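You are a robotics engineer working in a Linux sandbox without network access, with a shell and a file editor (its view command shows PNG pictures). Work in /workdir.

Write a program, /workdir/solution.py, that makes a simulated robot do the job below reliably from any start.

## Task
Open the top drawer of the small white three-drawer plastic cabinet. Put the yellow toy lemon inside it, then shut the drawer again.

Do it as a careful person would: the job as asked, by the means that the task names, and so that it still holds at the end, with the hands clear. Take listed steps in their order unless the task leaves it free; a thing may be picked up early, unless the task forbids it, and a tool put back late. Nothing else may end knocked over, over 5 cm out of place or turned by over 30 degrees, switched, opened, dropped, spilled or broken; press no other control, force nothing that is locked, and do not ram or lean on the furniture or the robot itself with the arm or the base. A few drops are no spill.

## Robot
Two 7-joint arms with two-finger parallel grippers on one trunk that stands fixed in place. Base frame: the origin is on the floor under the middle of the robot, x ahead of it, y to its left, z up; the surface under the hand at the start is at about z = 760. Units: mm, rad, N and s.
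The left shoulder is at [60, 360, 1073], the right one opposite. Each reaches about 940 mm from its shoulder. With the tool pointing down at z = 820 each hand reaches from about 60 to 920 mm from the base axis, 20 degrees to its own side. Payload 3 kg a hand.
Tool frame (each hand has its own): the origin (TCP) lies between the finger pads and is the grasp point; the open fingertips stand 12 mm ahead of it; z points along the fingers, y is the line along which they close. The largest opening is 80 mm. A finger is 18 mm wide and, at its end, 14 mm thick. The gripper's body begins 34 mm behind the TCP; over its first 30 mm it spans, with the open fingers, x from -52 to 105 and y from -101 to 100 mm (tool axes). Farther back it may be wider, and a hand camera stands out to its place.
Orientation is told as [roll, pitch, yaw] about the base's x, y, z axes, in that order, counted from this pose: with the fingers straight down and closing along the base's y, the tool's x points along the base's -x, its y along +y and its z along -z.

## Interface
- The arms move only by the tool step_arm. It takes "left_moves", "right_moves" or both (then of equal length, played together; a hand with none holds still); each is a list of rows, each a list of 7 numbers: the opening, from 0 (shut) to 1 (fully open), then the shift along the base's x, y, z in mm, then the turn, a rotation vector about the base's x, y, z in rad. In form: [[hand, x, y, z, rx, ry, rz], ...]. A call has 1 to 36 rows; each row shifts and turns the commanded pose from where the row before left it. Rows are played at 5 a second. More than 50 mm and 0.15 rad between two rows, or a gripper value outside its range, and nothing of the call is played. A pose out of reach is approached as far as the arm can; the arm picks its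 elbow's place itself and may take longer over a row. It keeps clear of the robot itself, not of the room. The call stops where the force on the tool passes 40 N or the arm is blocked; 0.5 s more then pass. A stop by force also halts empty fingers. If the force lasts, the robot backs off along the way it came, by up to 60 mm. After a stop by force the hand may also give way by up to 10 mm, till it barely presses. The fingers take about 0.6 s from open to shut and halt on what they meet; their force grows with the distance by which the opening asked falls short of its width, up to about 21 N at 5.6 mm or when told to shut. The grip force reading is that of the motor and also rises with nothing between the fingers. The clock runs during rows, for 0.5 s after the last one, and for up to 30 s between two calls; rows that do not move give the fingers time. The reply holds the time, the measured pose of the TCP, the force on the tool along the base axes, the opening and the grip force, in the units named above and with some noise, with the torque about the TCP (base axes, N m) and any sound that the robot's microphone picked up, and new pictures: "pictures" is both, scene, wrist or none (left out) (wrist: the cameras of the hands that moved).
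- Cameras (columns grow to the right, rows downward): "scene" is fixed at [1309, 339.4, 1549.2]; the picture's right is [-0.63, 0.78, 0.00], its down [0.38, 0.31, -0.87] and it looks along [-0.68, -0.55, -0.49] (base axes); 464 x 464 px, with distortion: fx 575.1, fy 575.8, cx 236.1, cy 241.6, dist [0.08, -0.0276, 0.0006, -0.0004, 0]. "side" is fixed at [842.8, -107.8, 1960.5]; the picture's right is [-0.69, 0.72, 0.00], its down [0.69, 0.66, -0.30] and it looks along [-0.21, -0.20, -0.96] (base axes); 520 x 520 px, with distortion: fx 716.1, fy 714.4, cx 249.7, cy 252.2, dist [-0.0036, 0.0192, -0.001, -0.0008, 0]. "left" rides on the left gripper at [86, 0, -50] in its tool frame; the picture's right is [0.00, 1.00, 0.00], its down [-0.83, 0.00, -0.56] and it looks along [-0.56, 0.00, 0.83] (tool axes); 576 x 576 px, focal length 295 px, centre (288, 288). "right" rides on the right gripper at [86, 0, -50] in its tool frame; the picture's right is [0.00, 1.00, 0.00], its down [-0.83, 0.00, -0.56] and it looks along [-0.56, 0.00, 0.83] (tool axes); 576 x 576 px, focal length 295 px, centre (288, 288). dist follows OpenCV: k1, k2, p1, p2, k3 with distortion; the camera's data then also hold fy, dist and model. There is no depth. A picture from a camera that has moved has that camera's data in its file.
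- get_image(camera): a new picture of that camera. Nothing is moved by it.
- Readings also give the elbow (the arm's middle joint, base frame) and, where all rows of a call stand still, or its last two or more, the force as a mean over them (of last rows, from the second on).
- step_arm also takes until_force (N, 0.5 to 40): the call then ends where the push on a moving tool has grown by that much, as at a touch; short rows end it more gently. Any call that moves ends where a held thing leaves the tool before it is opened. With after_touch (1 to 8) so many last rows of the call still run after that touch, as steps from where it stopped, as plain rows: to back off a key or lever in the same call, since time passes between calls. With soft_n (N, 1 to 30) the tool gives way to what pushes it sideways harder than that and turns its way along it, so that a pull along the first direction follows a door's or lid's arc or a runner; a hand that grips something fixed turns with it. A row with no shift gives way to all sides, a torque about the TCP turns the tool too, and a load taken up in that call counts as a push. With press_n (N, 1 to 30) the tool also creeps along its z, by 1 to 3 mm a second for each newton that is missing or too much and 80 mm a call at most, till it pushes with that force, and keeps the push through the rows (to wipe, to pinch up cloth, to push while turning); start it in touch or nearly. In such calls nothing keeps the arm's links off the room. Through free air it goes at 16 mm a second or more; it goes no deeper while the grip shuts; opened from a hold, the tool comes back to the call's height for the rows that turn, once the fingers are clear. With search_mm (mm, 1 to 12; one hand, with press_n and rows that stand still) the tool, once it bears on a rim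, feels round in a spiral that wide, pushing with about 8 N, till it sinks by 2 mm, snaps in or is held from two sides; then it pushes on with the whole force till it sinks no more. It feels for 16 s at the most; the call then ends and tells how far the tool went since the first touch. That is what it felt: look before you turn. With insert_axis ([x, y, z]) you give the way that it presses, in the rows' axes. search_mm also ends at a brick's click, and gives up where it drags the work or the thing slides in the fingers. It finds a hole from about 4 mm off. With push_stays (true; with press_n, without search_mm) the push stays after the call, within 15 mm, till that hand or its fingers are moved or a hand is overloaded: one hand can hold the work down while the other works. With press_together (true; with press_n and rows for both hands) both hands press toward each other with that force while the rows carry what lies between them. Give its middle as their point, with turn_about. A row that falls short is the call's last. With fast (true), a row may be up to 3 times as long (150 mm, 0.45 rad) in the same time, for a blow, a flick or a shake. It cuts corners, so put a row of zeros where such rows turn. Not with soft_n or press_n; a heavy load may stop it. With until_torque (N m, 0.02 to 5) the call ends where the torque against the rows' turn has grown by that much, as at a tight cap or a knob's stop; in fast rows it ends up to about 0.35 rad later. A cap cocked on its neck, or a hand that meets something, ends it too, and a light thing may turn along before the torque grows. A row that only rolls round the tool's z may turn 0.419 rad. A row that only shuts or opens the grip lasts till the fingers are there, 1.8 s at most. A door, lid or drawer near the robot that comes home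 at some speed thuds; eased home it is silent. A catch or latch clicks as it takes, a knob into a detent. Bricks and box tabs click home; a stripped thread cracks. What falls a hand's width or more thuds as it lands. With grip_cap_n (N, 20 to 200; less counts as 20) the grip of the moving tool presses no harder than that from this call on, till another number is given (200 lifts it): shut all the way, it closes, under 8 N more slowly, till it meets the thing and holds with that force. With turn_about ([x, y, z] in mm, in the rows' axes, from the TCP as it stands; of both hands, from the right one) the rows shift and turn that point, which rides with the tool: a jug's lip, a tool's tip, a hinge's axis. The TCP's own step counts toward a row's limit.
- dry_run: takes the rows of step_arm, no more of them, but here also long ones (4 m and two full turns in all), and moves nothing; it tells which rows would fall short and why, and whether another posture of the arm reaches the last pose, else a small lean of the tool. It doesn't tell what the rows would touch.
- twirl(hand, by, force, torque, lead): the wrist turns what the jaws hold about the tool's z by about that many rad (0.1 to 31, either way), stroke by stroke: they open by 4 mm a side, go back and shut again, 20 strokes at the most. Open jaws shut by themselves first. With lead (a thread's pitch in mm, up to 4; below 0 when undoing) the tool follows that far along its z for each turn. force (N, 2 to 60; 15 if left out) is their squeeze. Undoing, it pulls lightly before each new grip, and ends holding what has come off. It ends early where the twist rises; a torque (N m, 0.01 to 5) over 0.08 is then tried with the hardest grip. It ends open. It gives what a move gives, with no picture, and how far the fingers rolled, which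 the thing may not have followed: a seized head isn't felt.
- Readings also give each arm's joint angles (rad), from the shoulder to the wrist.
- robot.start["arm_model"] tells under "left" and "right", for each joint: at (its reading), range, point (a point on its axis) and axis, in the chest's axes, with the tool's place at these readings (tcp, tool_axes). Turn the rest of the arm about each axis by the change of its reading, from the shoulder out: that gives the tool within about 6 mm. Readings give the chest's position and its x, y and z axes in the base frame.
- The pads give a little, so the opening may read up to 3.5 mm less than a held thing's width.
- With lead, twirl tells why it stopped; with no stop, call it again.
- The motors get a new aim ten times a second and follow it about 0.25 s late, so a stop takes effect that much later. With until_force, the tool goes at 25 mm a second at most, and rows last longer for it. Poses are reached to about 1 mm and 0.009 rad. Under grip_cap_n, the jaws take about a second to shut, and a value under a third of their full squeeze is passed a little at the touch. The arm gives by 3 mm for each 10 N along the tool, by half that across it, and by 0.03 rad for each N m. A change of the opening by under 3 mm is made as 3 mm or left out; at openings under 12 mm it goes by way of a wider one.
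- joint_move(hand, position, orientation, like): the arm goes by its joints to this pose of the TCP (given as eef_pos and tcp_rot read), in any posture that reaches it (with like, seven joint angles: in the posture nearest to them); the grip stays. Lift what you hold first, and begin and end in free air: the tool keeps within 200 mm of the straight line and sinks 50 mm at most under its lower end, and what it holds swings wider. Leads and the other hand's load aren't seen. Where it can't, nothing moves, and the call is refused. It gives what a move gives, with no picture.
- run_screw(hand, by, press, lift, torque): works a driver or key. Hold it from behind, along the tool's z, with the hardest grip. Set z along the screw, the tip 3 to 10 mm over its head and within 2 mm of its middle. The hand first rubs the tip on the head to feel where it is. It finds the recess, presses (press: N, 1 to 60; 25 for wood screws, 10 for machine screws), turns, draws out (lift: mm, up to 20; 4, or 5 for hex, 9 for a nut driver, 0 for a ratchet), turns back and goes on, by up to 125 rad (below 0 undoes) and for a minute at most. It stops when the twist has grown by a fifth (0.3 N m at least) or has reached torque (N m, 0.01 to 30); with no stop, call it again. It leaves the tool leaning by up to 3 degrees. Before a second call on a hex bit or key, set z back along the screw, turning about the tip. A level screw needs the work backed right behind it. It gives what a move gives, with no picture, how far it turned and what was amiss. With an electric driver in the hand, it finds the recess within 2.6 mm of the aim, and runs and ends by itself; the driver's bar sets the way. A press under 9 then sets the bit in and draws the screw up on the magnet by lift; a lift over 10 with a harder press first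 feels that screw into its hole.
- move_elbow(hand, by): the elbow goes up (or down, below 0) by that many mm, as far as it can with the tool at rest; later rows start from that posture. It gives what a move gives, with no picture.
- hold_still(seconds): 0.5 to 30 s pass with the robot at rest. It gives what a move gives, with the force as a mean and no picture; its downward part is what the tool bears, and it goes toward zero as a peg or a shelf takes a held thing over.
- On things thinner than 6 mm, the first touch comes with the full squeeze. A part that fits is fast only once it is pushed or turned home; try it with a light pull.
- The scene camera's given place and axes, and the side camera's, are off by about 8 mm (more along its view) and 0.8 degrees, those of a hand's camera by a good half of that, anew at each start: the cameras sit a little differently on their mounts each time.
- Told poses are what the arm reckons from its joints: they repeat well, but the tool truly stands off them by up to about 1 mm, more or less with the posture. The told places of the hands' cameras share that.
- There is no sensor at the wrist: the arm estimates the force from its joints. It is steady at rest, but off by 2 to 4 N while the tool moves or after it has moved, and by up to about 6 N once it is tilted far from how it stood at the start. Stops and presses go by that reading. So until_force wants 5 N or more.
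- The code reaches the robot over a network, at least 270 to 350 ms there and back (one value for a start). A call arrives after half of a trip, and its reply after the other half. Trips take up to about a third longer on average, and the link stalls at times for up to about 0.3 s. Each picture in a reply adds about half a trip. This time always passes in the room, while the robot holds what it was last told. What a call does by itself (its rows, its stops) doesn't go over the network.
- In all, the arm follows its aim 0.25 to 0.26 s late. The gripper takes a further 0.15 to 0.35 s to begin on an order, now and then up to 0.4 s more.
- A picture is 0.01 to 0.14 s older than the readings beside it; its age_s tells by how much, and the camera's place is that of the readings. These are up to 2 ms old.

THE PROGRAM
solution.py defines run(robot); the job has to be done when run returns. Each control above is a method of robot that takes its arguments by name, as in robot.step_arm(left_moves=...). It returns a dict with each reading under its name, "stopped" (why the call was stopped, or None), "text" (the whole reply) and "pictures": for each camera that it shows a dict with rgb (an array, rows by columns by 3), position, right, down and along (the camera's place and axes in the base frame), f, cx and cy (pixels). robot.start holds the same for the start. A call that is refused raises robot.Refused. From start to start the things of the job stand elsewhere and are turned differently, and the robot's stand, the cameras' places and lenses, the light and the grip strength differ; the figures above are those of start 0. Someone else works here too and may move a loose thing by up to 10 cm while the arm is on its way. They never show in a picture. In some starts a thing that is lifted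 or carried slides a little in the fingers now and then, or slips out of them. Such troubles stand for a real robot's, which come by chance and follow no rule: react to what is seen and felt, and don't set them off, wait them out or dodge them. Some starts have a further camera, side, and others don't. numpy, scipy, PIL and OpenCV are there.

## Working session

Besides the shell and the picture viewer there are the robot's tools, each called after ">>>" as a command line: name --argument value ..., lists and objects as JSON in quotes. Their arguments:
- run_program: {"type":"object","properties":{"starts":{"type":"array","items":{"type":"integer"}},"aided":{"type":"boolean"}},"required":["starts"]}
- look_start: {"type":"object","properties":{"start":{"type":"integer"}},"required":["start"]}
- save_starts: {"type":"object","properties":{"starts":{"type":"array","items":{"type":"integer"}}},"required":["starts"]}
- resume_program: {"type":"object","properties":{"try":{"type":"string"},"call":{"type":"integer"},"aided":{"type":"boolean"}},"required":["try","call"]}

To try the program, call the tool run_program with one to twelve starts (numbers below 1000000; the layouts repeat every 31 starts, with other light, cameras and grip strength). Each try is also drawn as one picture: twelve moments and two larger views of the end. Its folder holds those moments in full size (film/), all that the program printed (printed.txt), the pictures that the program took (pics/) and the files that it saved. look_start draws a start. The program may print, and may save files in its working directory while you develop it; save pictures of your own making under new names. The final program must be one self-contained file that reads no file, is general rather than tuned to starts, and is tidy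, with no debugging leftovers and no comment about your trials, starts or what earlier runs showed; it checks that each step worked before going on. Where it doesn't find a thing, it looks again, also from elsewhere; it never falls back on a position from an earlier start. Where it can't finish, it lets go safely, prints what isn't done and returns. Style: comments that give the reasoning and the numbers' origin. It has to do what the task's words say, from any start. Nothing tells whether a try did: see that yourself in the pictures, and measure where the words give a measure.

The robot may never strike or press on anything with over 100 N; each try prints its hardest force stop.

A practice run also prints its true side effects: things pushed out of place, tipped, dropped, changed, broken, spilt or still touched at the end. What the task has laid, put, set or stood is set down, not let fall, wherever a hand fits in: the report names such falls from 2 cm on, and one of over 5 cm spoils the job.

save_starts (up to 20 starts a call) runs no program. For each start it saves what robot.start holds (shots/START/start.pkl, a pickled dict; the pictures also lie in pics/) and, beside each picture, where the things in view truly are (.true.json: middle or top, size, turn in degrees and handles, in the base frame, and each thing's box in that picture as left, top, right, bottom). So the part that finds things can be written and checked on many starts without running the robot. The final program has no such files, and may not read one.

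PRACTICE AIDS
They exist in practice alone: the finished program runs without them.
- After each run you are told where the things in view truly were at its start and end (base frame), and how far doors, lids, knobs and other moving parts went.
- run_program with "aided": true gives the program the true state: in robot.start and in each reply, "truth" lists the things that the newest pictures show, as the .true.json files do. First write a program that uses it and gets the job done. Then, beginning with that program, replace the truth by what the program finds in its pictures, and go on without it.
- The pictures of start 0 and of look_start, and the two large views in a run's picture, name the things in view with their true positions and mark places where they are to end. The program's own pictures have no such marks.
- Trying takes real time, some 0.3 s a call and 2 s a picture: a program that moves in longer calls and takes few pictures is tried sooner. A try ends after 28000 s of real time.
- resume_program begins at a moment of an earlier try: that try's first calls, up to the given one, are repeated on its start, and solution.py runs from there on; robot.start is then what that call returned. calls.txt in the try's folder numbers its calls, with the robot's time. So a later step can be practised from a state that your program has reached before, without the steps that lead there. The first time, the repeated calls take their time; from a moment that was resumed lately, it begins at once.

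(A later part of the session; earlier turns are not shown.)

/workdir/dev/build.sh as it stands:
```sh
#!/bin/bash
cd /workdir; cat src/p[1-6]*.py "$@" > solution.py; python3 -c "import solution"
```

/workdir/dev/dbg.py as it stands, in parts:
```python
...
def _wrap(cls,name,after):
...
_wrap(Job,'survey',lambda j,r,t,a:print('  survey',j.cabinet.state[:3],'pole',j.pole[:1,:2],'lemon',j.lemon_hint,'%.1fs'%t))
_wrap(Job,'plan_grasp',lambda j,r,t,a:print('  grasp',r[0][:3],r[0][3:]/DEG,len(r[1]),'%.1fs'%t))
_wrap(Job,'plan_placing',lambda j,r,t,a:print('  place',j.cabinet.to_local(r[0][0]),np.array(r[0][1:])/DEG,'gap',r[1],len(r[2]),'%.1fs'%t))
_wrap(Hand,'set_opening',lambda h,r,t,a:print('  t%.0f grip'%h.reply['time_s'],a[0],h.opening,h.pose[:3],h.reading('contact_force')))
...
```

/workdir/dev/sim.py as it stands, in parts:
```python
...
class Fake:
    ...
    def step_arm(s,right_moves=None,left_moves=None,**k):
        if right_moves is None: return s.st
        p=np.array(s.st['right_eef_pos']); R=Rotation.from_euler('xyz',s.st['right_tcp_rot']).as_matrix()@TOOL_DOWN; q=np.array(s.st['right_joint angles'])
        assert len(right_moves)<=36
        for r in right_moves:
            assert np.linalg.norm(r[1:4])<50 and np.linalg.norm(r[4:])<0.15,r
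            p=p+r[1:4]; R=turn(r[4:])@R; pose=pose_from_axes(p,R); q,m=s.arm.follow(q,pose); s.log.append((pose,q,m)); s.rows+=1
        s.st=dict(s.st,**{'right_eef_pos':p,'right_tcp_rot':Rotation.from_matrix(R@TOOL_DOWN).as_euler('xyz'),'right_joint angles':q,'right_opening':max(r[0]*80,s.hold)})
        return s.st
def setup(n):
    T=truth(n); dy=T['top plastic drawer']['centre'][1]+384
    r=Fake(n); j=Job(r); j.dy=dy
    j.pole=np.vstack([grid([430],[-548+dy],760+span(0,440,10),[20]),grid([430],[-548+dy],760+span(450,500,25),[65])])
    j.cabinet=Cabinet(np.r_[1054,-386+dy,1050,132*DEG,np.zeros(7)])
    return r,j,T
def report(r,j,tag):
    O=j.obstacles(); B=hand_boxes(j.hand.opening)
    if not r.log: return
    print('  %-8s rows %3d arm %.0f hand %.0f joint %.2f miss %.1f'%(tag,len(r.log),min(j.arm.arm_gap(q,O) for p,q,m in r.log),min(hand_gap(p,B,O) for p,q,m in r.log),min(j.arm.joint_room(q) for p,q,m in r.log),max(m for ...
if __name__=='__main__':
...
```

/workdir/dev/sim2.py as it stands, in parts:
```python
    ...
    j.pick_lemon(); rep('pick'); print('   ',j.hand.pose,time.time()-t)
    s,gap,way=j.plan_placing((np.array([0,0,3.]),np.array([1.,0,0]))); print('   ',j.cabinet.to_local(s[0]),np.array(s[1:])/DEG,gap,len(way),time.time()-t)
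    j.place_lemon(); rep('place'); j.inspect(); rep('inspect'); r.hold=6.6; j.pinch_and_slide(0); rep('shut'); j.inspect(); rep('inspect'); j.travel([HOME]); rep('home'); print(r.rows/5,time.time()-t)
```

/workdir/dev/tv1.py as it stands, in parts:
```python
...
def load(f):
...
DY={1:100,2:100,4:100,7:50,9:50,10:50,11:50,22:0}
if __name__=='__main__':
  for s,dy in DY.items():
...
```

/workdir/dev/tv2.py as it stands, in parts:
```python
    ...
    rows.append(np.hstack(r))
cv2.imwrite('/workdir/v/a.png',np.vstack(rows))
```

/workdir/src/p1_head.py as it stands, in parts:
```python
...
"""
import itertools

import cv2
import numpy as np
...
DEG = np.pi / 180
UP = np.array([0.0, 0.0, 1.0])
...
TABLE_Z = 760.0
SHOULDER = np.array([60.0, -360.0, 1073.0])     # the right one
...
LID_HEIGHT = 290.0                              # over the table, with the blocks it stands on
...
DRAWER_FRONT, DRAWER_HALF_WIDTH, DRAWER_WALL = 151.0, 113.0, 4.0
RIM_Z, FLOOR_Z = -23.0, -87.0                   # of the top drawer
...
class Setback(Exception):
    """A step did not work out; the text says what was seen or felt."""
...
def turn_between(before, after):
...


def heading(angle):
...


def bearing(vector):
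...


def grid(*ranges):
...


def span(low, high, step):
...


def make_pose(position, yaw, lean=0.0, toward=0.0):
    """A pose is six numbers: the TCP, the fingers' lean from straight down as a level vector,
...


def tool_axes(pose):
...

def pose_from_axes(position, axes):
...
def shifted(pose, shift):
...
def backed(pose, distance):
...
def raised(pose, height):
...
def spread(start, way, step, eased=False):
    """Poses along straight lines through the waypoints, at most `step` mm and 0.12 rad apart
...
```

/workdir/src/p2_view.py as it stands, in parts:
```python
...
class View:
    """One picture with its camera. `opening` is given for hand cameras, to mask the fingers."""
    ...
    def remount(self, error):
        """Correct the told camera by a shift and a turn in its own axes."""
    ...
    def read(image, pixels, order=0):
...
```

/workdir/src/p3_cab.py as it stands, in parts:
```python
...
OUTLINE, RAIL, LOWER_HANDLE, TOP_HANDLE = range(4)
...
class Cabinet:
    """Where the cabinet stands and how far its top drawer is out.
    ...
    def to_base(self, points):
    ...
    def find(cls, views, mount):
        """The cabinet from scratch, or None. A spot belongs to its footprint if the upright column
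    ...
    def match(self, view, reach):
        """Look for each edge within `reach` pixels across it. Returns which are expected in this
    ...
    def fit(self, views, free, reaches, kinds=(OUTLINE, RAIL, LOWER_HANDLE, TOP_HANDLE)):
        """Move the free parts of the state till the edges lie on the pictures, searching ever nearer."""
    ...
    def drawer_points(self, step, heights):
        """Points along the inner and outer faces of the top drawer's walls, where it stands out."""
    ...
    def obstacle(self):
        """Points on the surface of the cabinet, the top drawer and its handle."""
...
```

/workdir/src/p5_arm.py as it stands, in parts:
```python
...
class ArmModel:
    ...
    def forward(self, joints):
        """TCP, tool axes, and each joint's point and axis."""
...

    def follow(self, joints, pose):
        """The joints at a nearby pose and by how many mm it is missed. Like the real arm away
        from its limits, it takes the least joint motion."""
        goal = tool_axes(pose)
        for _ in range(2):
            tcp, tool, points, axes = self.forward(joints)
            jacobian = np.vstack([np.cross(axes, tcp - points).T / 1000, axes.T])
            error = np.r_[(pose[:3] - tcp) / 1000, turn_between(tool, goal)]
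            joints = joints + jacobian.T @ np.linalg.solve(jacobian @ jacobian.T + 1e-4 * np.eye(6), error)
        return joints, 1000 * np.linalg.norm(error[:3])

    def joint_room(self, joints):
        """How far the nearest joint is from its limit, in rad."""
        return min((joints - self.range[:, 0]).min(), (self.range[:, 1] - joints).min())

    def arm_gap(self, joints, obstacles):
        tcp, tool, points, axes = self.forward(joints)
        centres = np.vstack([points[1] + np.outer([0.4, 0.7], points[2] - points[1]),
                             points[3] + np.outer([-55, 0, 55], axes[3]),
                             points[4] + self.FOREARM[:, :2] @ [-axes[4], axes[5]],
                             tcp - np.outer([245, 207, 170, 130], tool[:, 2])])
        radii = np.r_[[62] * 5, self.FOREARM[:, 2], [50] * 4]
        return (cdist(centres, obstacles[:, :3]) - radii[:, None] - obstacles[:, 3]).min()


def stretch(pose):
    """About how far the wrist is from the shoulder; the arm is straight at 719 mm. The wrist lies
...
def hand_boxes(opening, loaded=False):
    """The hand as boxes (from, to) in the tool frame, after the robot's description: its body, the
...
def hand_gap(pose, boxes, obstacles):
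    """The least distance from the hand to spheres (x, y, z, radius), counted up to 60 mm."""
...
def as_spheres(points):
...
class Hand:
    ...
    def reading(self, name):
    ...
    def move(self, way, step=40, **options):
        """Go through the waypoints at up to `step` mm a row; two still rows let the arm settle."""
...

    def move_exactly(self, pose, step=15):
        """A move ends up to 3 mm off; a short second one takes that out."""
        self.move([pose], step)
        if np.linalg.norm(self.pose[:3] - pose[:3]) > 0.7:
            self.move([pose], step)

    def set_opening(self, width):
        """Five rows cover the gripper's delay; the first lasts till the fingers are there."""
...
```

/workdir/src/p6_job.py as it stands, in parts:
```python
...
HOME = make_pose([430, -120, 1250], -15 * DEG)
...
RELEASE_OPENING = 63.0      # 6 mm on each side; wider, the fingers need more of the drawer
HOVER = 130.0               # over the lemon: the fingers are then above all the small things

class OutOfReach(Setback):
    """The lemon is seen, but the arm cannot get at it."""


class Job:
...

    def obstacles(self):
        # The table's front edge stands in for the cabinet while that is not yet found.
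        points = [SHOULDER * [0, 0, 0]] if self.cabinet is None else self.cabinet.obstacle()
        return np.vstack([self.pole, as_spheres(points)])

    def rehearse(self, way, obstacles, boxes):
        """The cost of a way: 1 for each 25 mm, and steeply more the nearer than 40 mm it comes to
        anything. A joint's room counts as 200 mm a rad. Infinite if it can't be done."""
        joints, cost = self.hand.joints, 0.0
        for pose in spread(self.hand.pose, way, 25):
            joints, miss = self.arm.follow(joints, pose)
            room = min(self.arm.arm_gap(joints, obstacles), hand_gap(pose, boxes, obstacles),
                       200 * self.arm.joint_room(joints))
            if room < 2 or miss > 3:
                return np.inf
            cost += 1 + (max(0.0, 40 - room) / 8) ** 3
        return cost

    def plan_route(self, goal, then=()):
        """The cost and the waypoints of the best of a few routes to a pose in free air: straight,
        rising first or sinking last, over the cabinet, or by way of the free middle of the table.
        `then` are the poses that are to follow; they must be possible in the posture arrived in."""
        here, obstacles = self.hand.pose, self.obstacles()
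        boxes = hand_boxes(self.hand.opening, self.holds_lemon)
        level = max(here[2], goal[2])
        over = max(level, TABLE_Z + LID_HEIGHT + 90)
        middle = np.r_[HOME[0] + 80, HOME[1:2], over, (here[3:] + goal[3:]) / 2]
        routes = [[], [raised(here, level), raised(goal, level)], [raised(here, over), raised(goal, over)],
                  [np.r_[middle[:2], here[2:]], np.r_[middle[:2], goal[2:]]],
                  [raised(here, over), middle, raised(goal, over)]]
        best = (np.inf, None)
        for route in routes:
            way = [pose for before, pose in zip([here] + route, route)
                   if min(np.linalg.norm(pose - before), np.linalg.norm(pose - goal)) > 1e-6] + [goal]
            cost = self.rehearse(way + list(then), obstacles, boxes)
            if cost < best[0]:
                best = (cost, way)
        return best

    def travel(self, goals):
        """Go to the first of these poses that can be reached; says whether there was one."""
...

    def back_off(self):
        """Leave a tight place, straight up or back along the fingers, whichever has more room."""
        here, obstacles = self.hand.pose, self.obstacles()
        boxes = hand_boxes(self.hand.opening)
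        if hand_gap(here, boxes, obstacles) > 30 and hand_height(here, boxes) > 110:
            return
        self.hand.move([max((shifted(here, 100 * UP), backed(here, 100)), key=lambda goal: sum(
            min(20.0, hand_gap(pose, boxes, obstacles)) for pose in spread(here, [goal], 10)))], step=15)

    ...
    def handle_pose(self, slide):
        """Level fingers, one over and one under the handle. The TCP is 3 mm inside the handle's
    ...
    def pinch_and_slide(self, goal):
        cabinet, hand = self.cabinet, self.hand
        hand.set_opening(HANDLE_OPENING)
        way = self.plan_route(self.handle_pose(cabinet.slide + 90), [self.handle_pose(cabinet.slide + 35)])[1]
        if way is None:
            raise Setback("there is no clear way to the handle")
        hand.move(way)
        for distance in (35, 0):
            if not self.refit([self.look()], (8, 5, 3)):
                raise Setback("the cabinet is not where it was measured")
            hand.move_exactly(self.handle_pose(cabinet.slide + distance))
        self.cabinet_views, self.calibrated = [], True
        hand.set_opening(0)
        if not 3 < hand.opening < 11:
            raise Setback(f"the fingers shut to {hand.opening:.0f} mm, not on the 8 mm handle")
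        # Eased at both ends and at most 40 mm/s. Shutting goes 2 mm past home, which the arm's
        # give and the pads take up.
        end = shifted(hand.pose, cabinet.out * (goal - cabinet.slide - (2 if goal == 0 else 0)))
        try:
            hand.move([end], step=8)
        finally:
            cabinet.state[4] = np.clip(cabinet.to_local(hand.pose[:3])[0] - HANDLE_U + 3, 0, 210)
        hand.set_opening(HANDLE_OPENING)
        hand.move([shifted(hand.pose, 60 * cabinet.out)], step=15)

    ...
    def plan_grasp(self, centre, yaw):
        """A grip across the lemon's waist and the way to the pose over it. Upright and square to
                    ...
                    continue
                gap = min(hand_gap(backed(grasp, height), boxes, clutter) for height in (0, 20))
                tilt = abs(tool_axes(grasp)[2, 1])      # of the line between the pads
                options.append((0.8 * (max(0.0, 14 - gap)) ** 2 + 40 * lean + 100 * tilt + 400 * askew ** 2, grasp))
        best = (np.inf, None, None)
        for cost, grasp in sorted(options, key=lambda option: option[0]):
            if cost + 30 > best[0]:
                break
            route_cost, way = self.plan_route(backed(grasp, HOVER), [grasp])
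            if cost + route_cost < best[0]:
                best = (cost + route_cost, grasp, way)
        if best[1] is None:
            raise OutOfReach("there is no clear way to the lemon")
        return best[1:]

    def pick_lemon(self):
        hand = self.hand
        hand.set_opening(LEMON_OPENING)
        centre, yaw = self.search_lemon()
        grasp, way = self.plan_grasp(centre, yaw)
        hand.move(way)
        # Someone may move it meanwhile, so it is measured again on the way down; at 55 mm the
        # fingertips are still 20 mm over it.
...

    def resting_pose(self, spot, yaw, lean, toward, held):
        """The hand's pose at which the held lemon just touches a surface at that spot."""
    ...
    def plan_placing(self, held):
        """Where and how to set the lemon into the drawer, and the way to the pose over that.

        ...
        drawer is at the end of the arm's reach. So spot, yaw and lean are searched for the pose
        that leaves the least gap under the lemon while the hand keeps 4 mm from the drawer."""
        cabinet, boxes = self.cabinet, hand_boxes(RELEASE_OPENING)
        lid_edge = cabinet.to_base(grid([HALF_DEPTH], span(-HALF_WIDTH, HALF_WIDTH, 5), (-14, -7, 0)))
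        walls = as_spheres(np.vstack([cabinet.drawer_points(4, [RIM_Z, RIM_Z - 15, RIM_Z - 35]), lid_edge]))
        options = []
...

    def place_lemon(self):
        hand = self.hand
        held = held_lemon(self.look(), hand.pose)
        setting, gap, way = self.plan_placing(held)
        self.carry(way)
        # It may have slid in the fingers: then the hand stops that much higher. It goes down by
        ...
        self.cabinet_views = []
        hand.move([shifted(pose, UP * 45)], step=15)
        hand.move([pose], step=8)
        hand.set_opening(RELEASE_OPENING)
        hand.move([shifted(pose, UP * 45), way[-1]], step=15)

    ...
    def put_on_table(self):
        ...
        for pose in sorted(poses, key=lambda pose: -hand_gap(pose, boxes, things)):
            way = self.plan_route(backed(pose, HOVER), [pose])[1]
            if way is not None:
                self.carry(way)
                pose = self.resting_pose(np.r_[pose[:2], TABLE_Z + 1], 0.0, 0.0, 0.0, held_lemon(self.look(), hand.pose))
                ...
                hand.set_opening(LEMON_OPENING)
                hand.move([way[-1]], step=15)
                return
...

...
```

```bash
cd /workdir/dev && python3 - <<'E'
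s=open('../src/p5_arm.py').read()
s=s.replace('''        for _ in range(2):
            tcp, tool, points, axes = self.forward(joints)''','''        for _ in range(3):
            tcp, tool, points, axes = self.forward(joints)''')
open('../src/p5_arm.py','w').write(s)
E
python3 sim2.py
```

```text
0 [ 572.   -366.     -0.38]
  look     rows  22 arm 156 hand 60 joint 0.40 miss 0.0 [ 0.27  0.5   0.54  1.01 -0.68  1.62  1.39]
  inspect  rows  25 arm 48 hand 60 joint 0.17 miss 0.0 [-0.14  0.76  0.63  0.78 -0.54  1.37  0.36]
  open     rows 112 arm -46 hand -32 joint 0.17 miss 0.0 [ 0.47  0.68  0.2   1.6  -1.91  1.37  0.72]
  inspect  rows  51 arm 117 hand 46 joint 0.25 miss 0.0 [-0.17  0.31  0.64  1.38 -0.36  1.21  0.55]
  pick     rows 126 arm 40 hand 32 joint 0.62 miss 0.0 [-0.26  0.13  0.24  2.35 -0.05  0.67 -2.73]
    [ 572.   -366.    918.5    -0.      0.      2.76] 1.6187937259674072
    [284.  63. -87.] [192.     0.    10.69] 7 2 12.632261514663696
  place    rows  70 arm 51 hand 6 joint 0.25 miss 0.0 [-0.    0.74  0.34  0.96 -0.24  1.36 -3.07]
  inspect  rows  70 arm 57 hand 60 joint 0.27 miss 0.0 [ 0.48  0.26 -0.16  1.39 -0.1   1.17  0.41]
  shut     rows 113 arm 71 hand 1 joint 0.47 miss 0.0 [ 0.6   0.91 -0.45  1.28 -1.72  0.83  0.75]
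  inspect  rows  50 arm 67 hand 44 joint 0.19 miss 0.0 [ 0.07  0.69  0.17  0.8  -0.2   1.32  0.26]
  home     rows  20 arm 68 hand 60 joint 0.22 miss 0.0 [ 0.17 -0.39  0.32  1.99  0.12  1.52  0.73]
135.2 25.4175763130188
29 [ 504.   -388.     -0.03]
  look     rows  22 arm 121 hand 60 joint 0.40 miss 0.0 [ 0.3   0.49  0.48  1.02 -0.65  1.6   1.38]
  inspect  rows  20 arm 38 hand 60 joint 0.34 miss 0.0 [-0.18  0.52  0.59  1.26 -0.51  1.01  0.51]
  open     rows 111 arm -46 hand -30 joint 0.40 miss 0.0 [ 0.59  0.77  0.14  1.45 -1.84  1.38  0.66]
  inspect  rows  50 arm 90 hand 46 joint 0.40 miss 0.0 [-0.03  0.39  0.61  1.26 -0.42  1.26  0.62]
  pick     rows 188 arm 3 hand 12 joint 0.20 miss 0.0 [-0.32 -0.04  0.26  2.57  0.02  0.61 -3.39]
    [ 504.   -388.    918.5     0.     -0.      3.32] 9.84505009651184
    [284.  63. -87.] [192.     4.    14.29] 11 3 19.21130919456482
  place    rows  88 arm 17 hand 6 joint 0.26 miss 0.0 [ 0.02  0.73  0.4   1.   -0.28  1.28 -2.99]
  inspect  rows  72 arm 25 hand 60 joint 0.39 miss 0.0 [ 0.49  0.34 -0.1   1.28 -0.13  1.22  0.49]
  shut     rows 113 arm 71 hand 1 joint 0.37 miss 0.0 [ 0.65  0.97 -0.44  1.18 -1.62  0.87  0.66]
  inspect  rows  44 arm 72 hand 44 joint 0.36 miss 0.0 [ 0.13  0.46  0.14  1.27 -0.24  0.96  0.39]
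  home     rows  18 arm 77 hand 60 joint 0.67 miss 0.0 [ 0.25 -0.38  0.26  1.99  0.1   1.52  0.75]
148.2 31.421972036361694
4 [ 519.   -340.      2.04]
  look     rows  22 arm 77 hand 60 joint 0.39 miss 0.0 [ 0.24  0.51  0.59  1.01 -0.71  1.62  1.4 ]
  inspect  rows  44 arm 16 hand 60 joint 0.10 miss 0.1 [-0.02  0.56  0.49  1.16 -0.5   1.05  0.56]
  open     rows 139 arm -46 hand -30 joint 0.26 miss 0.0 [-1.81 -1.18  2.11  1.3  -0.87  0.88  0.47]
  inspect  rows  50 arm 133 hand 46 joint 0.06 miss 0.0 [-2.22 -0.5   2.49  1.12  0.16  1.28  0.41]
  pick     rows  93 arm 28 hand 27 joint 0.19 miss 0.0 [-2.19  0.05  2.38  2.6  -0.71  0.59  1.88]
    [ 498.35 -299.47  910.48    0.16   -0.31   -1.1 ] 3.727079153060913
    [284.  63. -87.] [372.     8.    17.79] 15 2 8.487035274505615
  place    rows  76 arm 40 hand 5 joint 0.20 miss 0.0 [-2.52 -0.77  2.58  1.    0.42  1.22 -0.06]
  inspect  rows  31 arm 73 hand 60 joint 0.06 miss 0.0 [-2.16 -0.53  2.39  1.12  0.22  1.29  0.39]
  shut     rows 113 arm 71 hand 1 joint 0.26 miss 0.0 [-2.17 -1.32  2.    1.08 -0.78  0.62  0.42]
  inspect  rows  44 arm 79 hand 44 joint 0.14 miss 0.0 [-2.47 -0.57  2.6   1.18  0.16  0.99  0.27]
  home     rows  29 arm 97 hand 60 joint 0.15 miss 0.0 [-2.    0.41  2.69  1.99 -0.18  1.53  1.  ]
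131.0 14.206706047058105
```

```bash
cd /workdir/src && python3 - <<'E'
s=open('p5_arm.py').read()
a=s.index('    def follow(self'); b=s.index('    def joint_room')
s=s[:a]+'''    def linearise(self, joints, pose):
        """The Jacobian and the way left to the pose, both in m and rad."""
        tcp, tool, points, axes = self.forward(joints)
        return (np.vstack([np.cross(axes, tcp - points).T / 1000, axes.T]),
                np.r_[(pose[:3] - tcp) / 1000, turn_between(tool, tool_axes(pose))])

    def follow(self, joints, pose):
        """The joints at a nearby pose, or None if it is out of reach. Like the real arm away from
        its limits, it takes the least joint motion."""
        for _ in range(4):
            jacobian, error = self.linearise(joints, pose)
            if np.linalg.norm(error) < 0.002:
                return joints
            joints = joints + jacobian.T @ np.linalg.solve(jacobian @ jacobian.T + 1e-4 * np.eye(6), error)
        return None

    def swing(self, joints):
        """How far the elbow is swung from the top to the left, about the line from shoulder to wrist."""
        shoulder, elbow, wrist = self.forward(joints)[2][[1, 3, 4]]
        line = (wrist - shoulder) / np.linalg.norm(wrist - shoulder)
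        left = np.cross(UP, line)
        return np.arctan2((elbow - shoulder) @ left, (elbow - shoulder) @ np.cross(line, left))

    def swung(self, joints, pose, angle):
        """The posture at the same pose with the elbow swung to that angle, or None."""
        for _ in range(25):
            left_to_go = angle - self.swing(joints)
            if abs(left_to_go) < DEG:
                return joints
            idle = np.linalg.svd(self.linearise(joints, pose)[0])[2][-1]    # moves the tool not at all
            rate = (self.swing(joints + 0.01 * idle) - self.swing(joints)) / 0.01
            joints = self.follow(joints + np.clip(left_to_go / rate, -0.15, 0.15) * idle, pose)
            if joints is None:
                break
        return None

'''+s[b:]
s=s.replace('''    def move_exactly(''','''    def change_posture(self, joints):
        self.reply = self.robot.joint_move(hand=self.side, position=self.reading("eef_pos").tolist(),
                                           orientation=self.reading("tcp_rot").tolist(), like=joints.tolist())
        if self.reply["stopped"]:
            raise Setback(f"the {self.side} arm was stopped: {self.reply['stopped']}")

    def move_exactly(''')
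open('p5_arm.py','w').write(s)

s=open('p6_job.py').read()
a=s.index('    def obstacles(self)'); b=s.index('    def back_off')
s=s[:a]+'''    def obstacles(self):
        return np.vstack([self.pole, as_spheres(np.zeros((0, 3)) if self.cabinet is None else self.cabinet.obstacle())])

    def rehearse(self, posture, way, obstacles, boxes, limit):
        """The risk of taking that posture and then that way, and its length in steps of 25 mm.

        The risk grows steeply for each step nearer than 40 mm to anything; a joint's room counts as
        200 mm a rad. It is infinite if the move can't be made or costs more than `limit`."""
        def risk_at(joints, pose):
            room = min(self.arm.arm_gap(joints, obstacles), hand_gap(pose, boxes, obstacles),
                       200 * self.arm.joint_room(joints))
            return (max(0.0, 40 - room) / 10) ** 3 if room > 2 else np.inf

        joints, poses = self.hand.joints, spread(self.hand.pose, way, 25)
        risk, length = 0.0, len(poses)
        if posture is not None:
            risk = sum(risk_at(between, pose_from_axes(*self.arm.forward(between)[:2]))
                       for between in np.linspace(joints, posture, 5))
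            joints, length = posture, length + 8
        for pose in poses:
            before, joints = joints, self.arm.follow(joints, pose)
            # A joint that has to race marks a singular posture, where the real arm may act otherwise.
            if joints is None or abs(joints - before).max() > 0.3 or risk + length > limit:
                return np.inf, length
            risk += risk_at(joints, pose)
        # The elbow wanders from move to move; it is kept near the top, a little toward the middle.
        return risk + (max(0.0, abs(self.arm.swing(joints) - 8 * DEG) - 12 * DEG) / (4 * DEG)) ** 2, length

    def plan_route(self, goal, then=(), limit=np.inf):
        """The best of a few routes to a pose in free air, or None: straight, rising first or sinking
        last, over the cabinet, or by way of the free middle of the table. If none is easy, they are
        tried with the elbow swung first. `then` are poses to follow, which must be possible too."""
        here, obstacles = self.hand.pose, self.obstacles()
        boxes = hand_boxes(self.hand.opening, self.holds_lemon)
        level = max(here[2], goal[2])
        over = max(level, TABLE_Z + LID_HEIGHT + 90)
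        middle = np.r_[HOME[0] + 80, HOME[1], over, (here[3:] + goal[3:]) / 2]
        detours = [[], [raised(here, level), raised(goal, level)], [raised(here, over), raised(goal, over)],
                   [np.r_[middle[:2], here[2:]], np.r_[middle[:2], goal[2:]]],
                   [raised(here, over), middle, raised(goal, over)]]
        ways = [[pose for pose in detour if not (np.allclose(pose, here) or np.allclose(pose, goal))] + [goal]
                for detour in detours]
        best = None
        for angle in (None, 8 * DEG, 24 * DEG, -8 * DEG):
            posture = None if angle is None else self.arm.swung(self.hand.joints, here, angle)
            if angle is not None and posture is None:
                continue
            for way in ways:
                risk, length = self.rehearse(posture, way + list(then), obstacles, boxes, limit)
                if risk + length < limit:
                    best, limit = Route(risk + length, posture, way), risk + length
                    if risk < 5:
                        return best
        return best

    def take(self, route, step=40):
        if route.posture is not None:
            self.hand.change_posture(route.posture)
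        self.hand.move(route.way, step)

    def travel(self, goals):
        """Go to the first of these poses that can be reached; says whether there was one."""
        for goal in goals:
            route = self.plan_route(goal) if stretch(goal) < 700 else None
            if route is not None:
                self.take(route)
                return True
        return False

'''+s[b:]
s=s.replace('''class OutOfReach(''','''Route = namedtuple("Route", "cost posture way")


class OutOfReach(''')
s=s.replace('''        way = self.plan_route(self.handle_pose(cabinet.slide + 90), [self.handle_pose(cabinet.slide + 35)])[1]
        if way is None:
            raise Setback("there is no clear way to the handle")
        hand.move(way)
''','''        route = self.plan_route(self.handle_pose(cabinet.slide + 90), [self.handle_pose(cabinet.slide + 50)])
        if route is None:
            raise Setback("there is no clear way to the handle")
        self.take(route)
''')
a=s.index('                gap = min(hand_gap(backed(grasp, height)'); b=s.index('    def pick_lemon')
s=s[:a]+'''                gap = min(hand_gap(backed(grasp, height), boxes, clutter) for height in (0, 20))
                tilt = abs(tool_axes(grasp)[2, 1])      # of the line between the pads
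                cost = 0.8 * max(0.0, 14 - gap) ** 2 + 40 * lean + 100 * tilt + 400 * askew ** 2
                # A first guess at the room for wrist and forearm decides which are rehearsed first.
                wrist = backed(grasp, 207)[:3]
                limb = np.vstack([np.linspace(backed(grasp, 130)[:3], wrist, 3), np.linspace(wrist, SHOULDER, 8)])
                room = min(60.0, sphere_gap(limb, 55, obstacles), hand_gap(grasp, boxes, obstacles))
                options.append((cost + (60 - room) ** 2 / 25, cost, grasp))
        best, least = None, np.inf
        for number, (_, cost, grasp) in enumerate(sorted(options, key=lambda option: option[0])[:40]):
            if best is not None and number >= 8:
                break
            route = self.plan_route(backed(grasp, HOVER), [grasp], least - cost)
            if route is not None:
                best, least = (grasp, route), cost + route.cost
        if best is None:
            raise OutOfReach("there is no clear way to the lemon")
        return best

'''+s[b:]
s=s.replace('''        grasp, way = self.plan_grasp(centre, yaw)
        hand.move(way)
''','''        grasp, route = self.plan_grasp(centre, yaw)
        self.take(route)
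''')
a=s.index('        walls = as_spheres('); b=s.index('    def place_lemon')
s=s[:a]+'''        walls = as_spheres(np.vstack([cabinet.drawer_points(5, [RIM_Z, RIM_Z - 25]), lid_edge]))
        options = []
        # 47 mm from a wall's outside leave the lemon 8 mm of room whichever way it points.
        for back, v, lean in grid(span(47, 107, 12), span(-66, 66, 11), np.array([0, 2.5, 5, 8, 12]) * DEG):
            spot = cabinet.to_base([DRAWER_FRONT + cabinet.slide - back, v, FLOOR_Z])
            if stretch(make_pose(spot + 35 * UP, 0.0, lean, bearing(spot - SHOULDER))) > 710:
                continue
            for yaw in cabinet.yaw + np.arange(24) * 15 * DEG:
                setting = (spot, yaw, lean, bearing(spot - SHOULDER))
                pose, gap = self.resting_pose(*setting, held), 1.0      # under the lemon, so as not to press
                while gap < 17 and (room := hand_gap(shifted(pose, UP * gap), boxes, walls)) < 3.5:
                    gap += 4 - room
                if gap < 17:
                    # The fingers and the lemon, far from the arm's stiff parts, want some room too.
                    finger_room = min(10.0, hand_gap(pose, boxes[3:], walls))
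                    options.append((gap + 0.5 * abs(pose[5] - 1) + 0.2 * abs(pose[5] - self.hand.pose[5])
                                    + max(0, stretch(pose) - 695) / 10 - 0.3 * finger_room, gap, setting))
        for _, gap, setting in sorted(options, key=lambda option: option[0])[:30]:
            pose = shifted(self.resting_pose(*setting, held), UP * gap)
            route = self.plan_route(self.over(pose, RIM_Z - FLOOR_Z + 35), [self.over(pose, 45)])
            if route is not None:
                return setting, gap, route
        raise Setback("there is no clear way into the drawer")

    @staticmethod
    def over(pose, height):
        """A pose higher up, leaning outward by 1 degree for each 10 mm to make up for the reach."""
        return pose + np.r_[height * UP, height * 0.1 * DEG * heading(bearing(pose[:3] - SHOULDER))[:2], 0.0]

    def carry(self, route):
        try:
            self.take(route, step=25)
        finally:
            self.lemon_hint = np.r_[self.hand.pose[:2], TABLE_Z]    # where it falls if it slips out
        if not self.holds_lemon:
            raise Setback("the lemon has slipped out")

'''+s[b:]
s=s.replace('''        setting, gap, way = self.plan_placing(held)
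        self.carry(way)''','''        setting, gap, route = self.plan_placing(held)
        self.carry(route)''')
s=s.replace('''        hand.move([shifted(pose, UP * 45)], step=15)
        hand.move([pose], step=8)
        hand.set_opening(RELEASE_OPENING)
        hand.move([shifted(pose, UP * 45), way[-1]], step=15)''','''        hand.move_exactly(self.over(pose, 45))
        hand.move([pose], step=8)
        hand.set_opening(RELEASE_OPENING)
        hand.move([route.way[-1]], step=15)''')
s=s.replace('''            way = self.plan_route(backed(pose, HOVER), [pose])[1]
            if way is not None:
                self.carry(way)''','''            route = self.plan_route(backed(pose, HOVER), [pose])
            if route is not None:
                self.carry(route)''').replace("hand.move([way[-1]], step=15)","hand.move([route.way[-1]], step=15)")
s=s.replace("while the hand keeps 4 mm from the drawer","while the hand keeps 3.5 mm from the drawer")
open('p6_job.py','w').write(s)
s=open('p5_arm.py').read()
s=s.replace('''        radii = np.r_[[62] * 5, self.FOREARM[:, 2], [50] * 4]
        return (cdist(centres, obstacles[:, :3]) - radii[:, None] - obstacles[:, 3]).min()
''','''        return sphere_gap(centres, np.r_[[62] * 5, self.FOREARM[:, 2], [50] * 4], obstacles)


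def sphere_gap(centres, radii, obstacles):
    """The least distance from some spheres to the obstacles, which are spheres (x, y, z, radius) too."""
    return (cdist(obstacles[:, :3], centres) - radii - obstacles[:, 3:]).min(initial=np.inf)
''')
open('p5_arm.py','w').write(s)
s=open('p1_head.py').read()
s=s.replace("import itertools\n","import itertools\nfrom collections import namedtuple\n")
open('p1_head.py','w').write(s)

s=open('../dev/sim.py').read()
s=s.replace("q,m=s.arm.follow(q,pose); s.log","q=s.arm.follow(q,pose); m=s.arm.swing(q); s.log")
s=s.replace("def setup(n):","""    def joint_move(s,hand,position,orientation,like):
        q0=np.array(s.st['right_joint angles']); s.jm=getattr(s,'jm',0)+1
        for q in np.linspace(q0,like,8): s.log.append((pose_from_axes(*s.arm.forward(q)[:2]),q,s.arm.swing(q)))
        s.st=dict(s.st,**{'right_joint angles':np.array(like)}); return s.st
def setup(n):""")
s=s.replace("miss %.1f'","swing %.0f..%.0f jm %d'").replace("max(m for p,q,m in r.log))","min(m for p,q,m in r.log)/DEG,max(m for p,q,m in r.log)/DEG,getattr(r,'jm',0))")
open('../dev/sim.py','w').write(s)
s=open('../dev/sim2.py').read()
s=s.replace("len(way)","len(way.way)")
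open('../dev/sim2.py','w').write(s)
s=open('../dev/dbg.py').read()
s=s.replace("len(r[1])","len(r[1].way),round(r[1].cost)").replace("'gap',r[1],len(r[2])","'gap %.1f'%r[1],len(r[2].way),round(r[2].cost)")
s+='''_wrap(Hand,'change_posture',lambda h,r,t,a:print('  t%.0f posture'%h.reply['time_s'],np.round(100*a[0]),'err',np.round(100*(h.joints-a[0]))))
'''
open('../dev/dbg.py','w').write(s)
E
cd ../dev; python3 sim2.py
```

```text
0 [ 572.   -366.     -0.38]
  look     rows  30 arm 218 hand 60 joint 0.43 swing -8..13 jm 1 [ 0.9   0.48 -0.45  1.05 -0.21  1.5   1.21]
  inspect  rows  21 arm 140 hand 60 joint 0.44 swing 8..14 jm 1 [ 0.42  0.43 -0.33  1.34  0.05  0.91  0.18]
  open     rows 140 arm -46 hand -30 joint 0.50 swing -5..8 jm 1 [ 0.52  0.68  0.13  1.6  -1.88  1.34  0.73]
  inspect  rows  50 arm 133 hand 46 joint 0.61 swing -11..-5 jm 1 [-0.07  0.29  0.5   1.38 -0.31  1.2   0.52]
  pick     rows  86 arm 40 hand 24 joint 0.61 swing -9..7 jm 1 [-0.26  0.13  0.25  2.35 -0.05  0.66  0.41]
    [ 572.   -366.    918.5    -0.      0.     -0.38] 1.2923357486724854
    [278.  66. -87.] [402.     0.    10.19] 5.5 2 4.53754448890686
  place    rows  69 arm 47 hand 4 joint 0.36 swing -15..2 jm 1 [-0.06  0.67  0.37  1.11 -0.25  1.23 -0.45]
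  inspect  rows  38 arm 54 hand 57 joint 0.49 swing -14..-4 jm 1 [ 0.14  0.27  0.25  1.38 -0.22  1.18  0.47]
  shut     rows 113 arm 71 hand 1 joint 0.48 swing -4..5 jm 1 [ 0.37  0.85 -0.09  1.29 -1.94  0.98  0.71]
  inspect  rows  44 arm 79 hand 44 joint 0.48 swing -13..4 jm 1 [-0.21  0.45  0.49  1.33 -0.4   0.95  0.4 ]
  home     rows  19 arm 83 hand 60 joint 0.73 swing -13..20 jm 1 [-0.16 -0.45  0.57  1.99  0.24  1.54  0.62]
123.8 8.318952322006226
29 [ 504.   -388.     -0.03]
  look     rows  22 arm 121 hand 60 joint 0.40 swing -15..11 jm 0 [ 0.3   0.49  0.48  1.02 -0.65  1.6   1.38]
  inspect  rows  28 arm 94 hand 60 joint 0.37 swing -15..9 jm 1 [ 0.35  0.45 -0.16  1.28 -0.08  0.94  0.31]
  open     rows 119 arm -46 hand -30 joint 0.39 swing -8..12 jm 2 [ 0.81  0.78 -0.17  1.45 -1.67  1.25  0.68]
  inspect  rows  50 arm 118 hand 46 joint 0.42 swing -5..7 jm 2 [ 0.26  0.34  0.2   1.27 -0.25  1.23  0.54]
  pick     rows 133 arm 21 hand 12 joint 0.20 swing -12..6 jm 2 [-0.05 -0.04 -0.01  2.57 -0.    0.61 -0.24]
    [ 504.   -388.    918.5     0.      0.      0.17] 4.310474157333374
    [278.  66. -87.] [402.    0.   13.8] 5.5 3 6.376003265380859
  place    rows  88 arm 27 hand 4 joint 0.24 swing -6..4 jm 2 [ 0.16  0.71  0.14  1.02 -0.1   1.25 -0.45]
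  inspect  rows  38 arm 41 hand 57 joint 0.40 swing -5..4 jm 2 [ 0.44  0.34 -0.02  1.27 -0.16  1.22  0.5 ]
  shut     rows 113 arm 71 hand 1 joint 0.38 swing 0..18 jm 2 [ 0.61  0.95 -0.37  1.18 -1.67  0.9   0.66]
  inspect  rows  44 arm 67 hand 44 joint 0.36 swing -6..17 jm 2 [ 0.08  0.46  0.21  1.27 -0.28  0.96  0.41]
  home     rows  18 arm 72 hand 60 joint 0.67 swing -6..10 jm 2 [ 0.18 -0.39  0.32  1.99  0.12  1.52  0.73]
130.4 8.808225631713867
4 [ 519.   -340.      2.04]
  look     rows  30 arm 141 hand 60 joint 0.43 swing -7..15 jm 1 [ 0.88  0.47 -0.42  1.05 -0.22  1.5   1.21]
  inspect  rows  18 arm 72 hand 60 joint 0.43 swing 9..12 jm 1 [ 0.5   0.53 -0.28  1.18 -0.02  0.99  0.35]
  open     rows 139 arm -46 hand -30 joint 0.23 swing -6..9 jm 1 [ 0.66  0.89  0.13  1.26 -1.8   1.41  0.58]
  inspect  rows  53 arm 80 hand 44 joint 0.50 swing -6..8 jm 2 [ 0.35  0.44  0.21  1.12 -0.28  1.3   0.61]
  pick     rows 117 arm 33 hand 24 joint 0.26 swing -6..7 jm 2 [ 0.49 -0.   -0.2   2.6  -0.93  0.66 -0.97]
    [ 488.81 -280.75  900.68    0.24   -0.47    2.04] 5.370470762252808
    [278.  66. -87.] [402.    2.5  17.3] 7.829561538263157 2 6.812046527862549
  place    rows  77 arm 25 hand 4 joint 0.18 swing -4..8 jm 2 [ 0.41  0.74 -0.19  0.97  0.14  1.22 -0.48]
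  inspect  rows  32 arm 37 hand 59 joint 0.36 swing 8..15 jm 2 [ 0.76  0.46 -0.39  1.13  0.01  1.28  0.48]
  shut     rows 123 arm 66 hand 1 joint 0.22 swing -7..19 jm 2 [ 0.64  1.04 -0.37  1.04 -1.57  0.95  0.56]
  inspect  rows  39 arm 37 hand 44 joint 0.42 swing -6..18 jm 2 [ 0.18  0.52  0.19  1.17 -0.31  1.01  0.48]
  home     rows  18 arm 41 hand 60 joint 0.57 swing -6..9 jm 2 [ 0.23 -0.38  0.28  1.99  0.1   1.52  0.74]
128.8 8.719634294509888
```

```bash
cd /workdir && dev/build.sh dev/dbg.py
```

```text
(no output)
```

>>> run_program --starts '[0]'

```text
start 0: the program ran to its end; ended at 103 s after 41 calls; force stops 0; side effects: none; picture: runs/008_start0/film.png
truly, at the start (base frame, mm): top plastic drawer middle [1052.0, -384.0, 976.0], slid to 0.0 (shut 0.0, open 210.0); toy lemon middle [572.0, -366.0, 785.0], turned -22.0 degrees; tilt lock knob middle [413.0, -535.0, 1233.0], turned to 0.0 degrees (shut 0.0, open 90.0); camera pan head middle [423.0, -552.0, 1215.0], turned to -0.0 degrees (shut 0.0, open 35.0); side depth camera middle [441.0, -537.0, 1262.0], turned to 27.0 degrees (shut 0.0, open 55.0); pan lock knob middle [430.0, -573.0, 1212.0], turned to 0.0 degrees (shut 0.0, open 90.0); side camera plug middle [466.0, -562.0, 1231.0], turned -90.0 degrees; memory stick middle [339.0, -479.0, 839.0], turned -90.0 degrees; side camera cable middle [406.0, -628.0, 922.0]; recorder power switch middle [279.0, -479.0, 824.0], turned to -11.0 degrees (shut -11.0, open 11.0); recorder cable plug middle [334.0, -539.0, 839.0], turned -90.0 degrees; camera recorder middle [305.0, -545.0, 791.0], turned -90.0 degrees; record button middle [279.0, -605.0, 823.0], slid to -0.0 (shut 0.0, open 2.0)
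truly, at the end (base frame, mm): top plastic drawer middle [920.0, -236.0, 976.0], slid to 197.9 (shut 0.0, open 210.0); toy lemon middle [572.0, -366.0, 785.0], turned -22.0 degrees; top plastic drawer inside top [888.0, -201.0, 963.0], turned -138.0 degrees; tilt lock knob middle [413.0, -535.0, 1233.0], turned to 0.0 degrees (shut 0.0, open 90.0); side depth camera middle [441.0, -537.0, 1262.0], turned to 27.0 degrees (shut 0.0, open 55.0); camera pan head middle [423.0, -552.0, 1215.0], turned to -0.0 degrees (shut 0.0, open 35.0); side camera plug middle [466.0, -562.0, 1231.0], turned -90.0 degrees
truly, parts that move: top plastic drawer slides from 0 (shut) to 210 (open) mm: 0 at the start, 0 to 197.9 on the way, 197.9 at the end; tilt lock knob turns from 0 (shut) to 90 (open) degrees: 0 at the start, 0 to 0 on the way, 0 at the end; camera pan head turns from 0 (shut) to 35 (open) degrees: -0 at the start, -0 to -0 on the way, -0 at the end; side depth camera turns from 0 (shut) to 55 (open) degrees: 27 at the start, 27 to 27 on the way, 27 at the end; pan lock knob turns from 0 (shut) to 90 (open) degrees: 0 at the start, 0 to 0 on the way, 0 at the end; recorder power switch turns from -11 (shut) to 11 (open) degrees: -11 at the start, -11 to -11 on the way, -11 at the end; record button slides from 0 (shut) to 2 (open) mm: -0 at the start, -0 to -0 on the way, -0 at the end; middle plastic drawer slides from 0 (shut) to 210 (open) mm: 0 at the start, 0 to 0 on the way, 0 at the end
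  t15 posture [ 90. -23. -47. 188. -38. 112.  70.] err [-6.  1.  6.  0.  2. -0. -1.]
  lemon (array([ 570.6, -367.8,  785.5]), 159);  lemon (array([ 569.6, -367.5,  785.5]), 154);  lemon None;  lemon (array([ 569.2, -367.8,  785.5]), 157);  survey [1052.1 -387.7 1049. ] pole [[ 430. -550.]] lemon [ 569.2 -367.8  785.5] 2.7s
  fit [1052.6 -385.8 1048.8] 131.92 s0.0 [-12.1   1.6   1.9] [0.9, 1.0, 0.73, 0.77]
  t31 grip 36.0 35.8 [ 816.  -247.7 1198.6] [ 0.5 -0.8  0.6]
  fit [1052.5 -385.  1049.6] 131.89 s0.0 [-11.1   2.2   1.3] [0.83, 1.0, 0.78, 0.0]
  fit [1052.4 -385.1 1049.7] 131.87 s0.0 [-11.    2.2   1.3] [0.86, 1.0, 0.38, 0.0]
  t54 grip 0 6.6 [ 935.1 -253.1 1023.3] [-0.3  1.2 -0.4]
  t66 grip 36.0 35.6 [ 802.4 -105.6 1023. ] [ 1.6  0.3 -1.2]
  fit [1068.3 -404.8 1049.7] 132.60 s220.4 [-11.    2.2   1.3] [0.56, 0.32, 0.27, 0.43]
  t88 posture [ 87. -23. -44. 189. -38. 111.  70.] err [-5.  0.  4.  0.  1. -1. -1.]
  fit [1017.3 -445.  1027. ] 130.18 s110.0 [-35.4 -29.5 -11.8] [0.6, 0.66, 0.45, 0.53]
Giving up: the cabinet and its top handle could not be measured. Not done: open the top drawer, put the lemon into it, shut the drawer.
```

```bash
cd /workdir && ls runs/008_start0/pics/*right.png | xargs -n1 basename | tr '\n' ' '; cat > dev/ovl.py <<'E'
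from tv1 import *
def draw(v,c,reach=3,k=1.5):
    v.remount(c.mount)
    im=cv2.resize(v.colour[...,::-1].astype(np.uint8),None,fx=k,fy=k,interpolation=cv2.INTER_CUBIC).copy()
    im[cv2.resize(v.usable,im.shape[:2])==0]//=2
    e,px,ac,off,con=c.match(v,reach)
    for p,a,o,x,g in zip(px,ac,off,e,con):
        if x: cv2.circle(im,tuple(np.round((p+.5)*k-.5).astype(int)),2,(0,0,255),-1)
        if g: cv2.circle(im,tuple(np.round((p+a*o+.5)*k-.5).astype(int)),1,(0,200,0),-1)
    return im
if __name__=='__main__':
    fs=sorted(glob.glob('/workdir/runs/008_start0/pics/*right.png'))
    V=[View(load(f),80 if i<6 else 36) for i,f in enumerate(fs)]
    c=Cabinet.find(V[:4],np.zeros(6)); print(c.state)
    c.fit(V[:6],c.EVERYTHING,(20,12,8,5),[OUTLINE]); c.fit(V[:8],c.EVERYTHING,(8,5,3)); print(c.state)
    ims=[draw(v,c) for v in V[4:6]]
    c.state[4]=198
    ims+=[draw(v,c) for v in V[8:10]]
    cv2.imwrite('/workdir/v/a.png',np.vstack([np.hstack(ims[:2]),np.hstack(ims[2:])]))
E
cd dev; python3 ovl.py; python3 -c "import numpy as np;print(np.load('e0.npy'))"
```

```text
000_right.png 005_right.png 007_right.png 011_right.png 014_right.png 016_right.png 023_right.png 025_right.png 039_right.png 041_right.png 044_right.png 048_right.png 051_right.png 053_right.png [1052.05 -387.72 1049.02    2.3     0.    -12.1     2.27    1.87   -0.      0.     -0.01]
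[1052.41 -385.13 1049.71    2.3     0.    -11.      2.24    1.31   -0.01    0.     -0.01]
[-9.22191710e+00  3.16021208e+00  1.85040061e+00 -5.96403793e-03
  2.36687896e-03 -8.72149002e-03]
```

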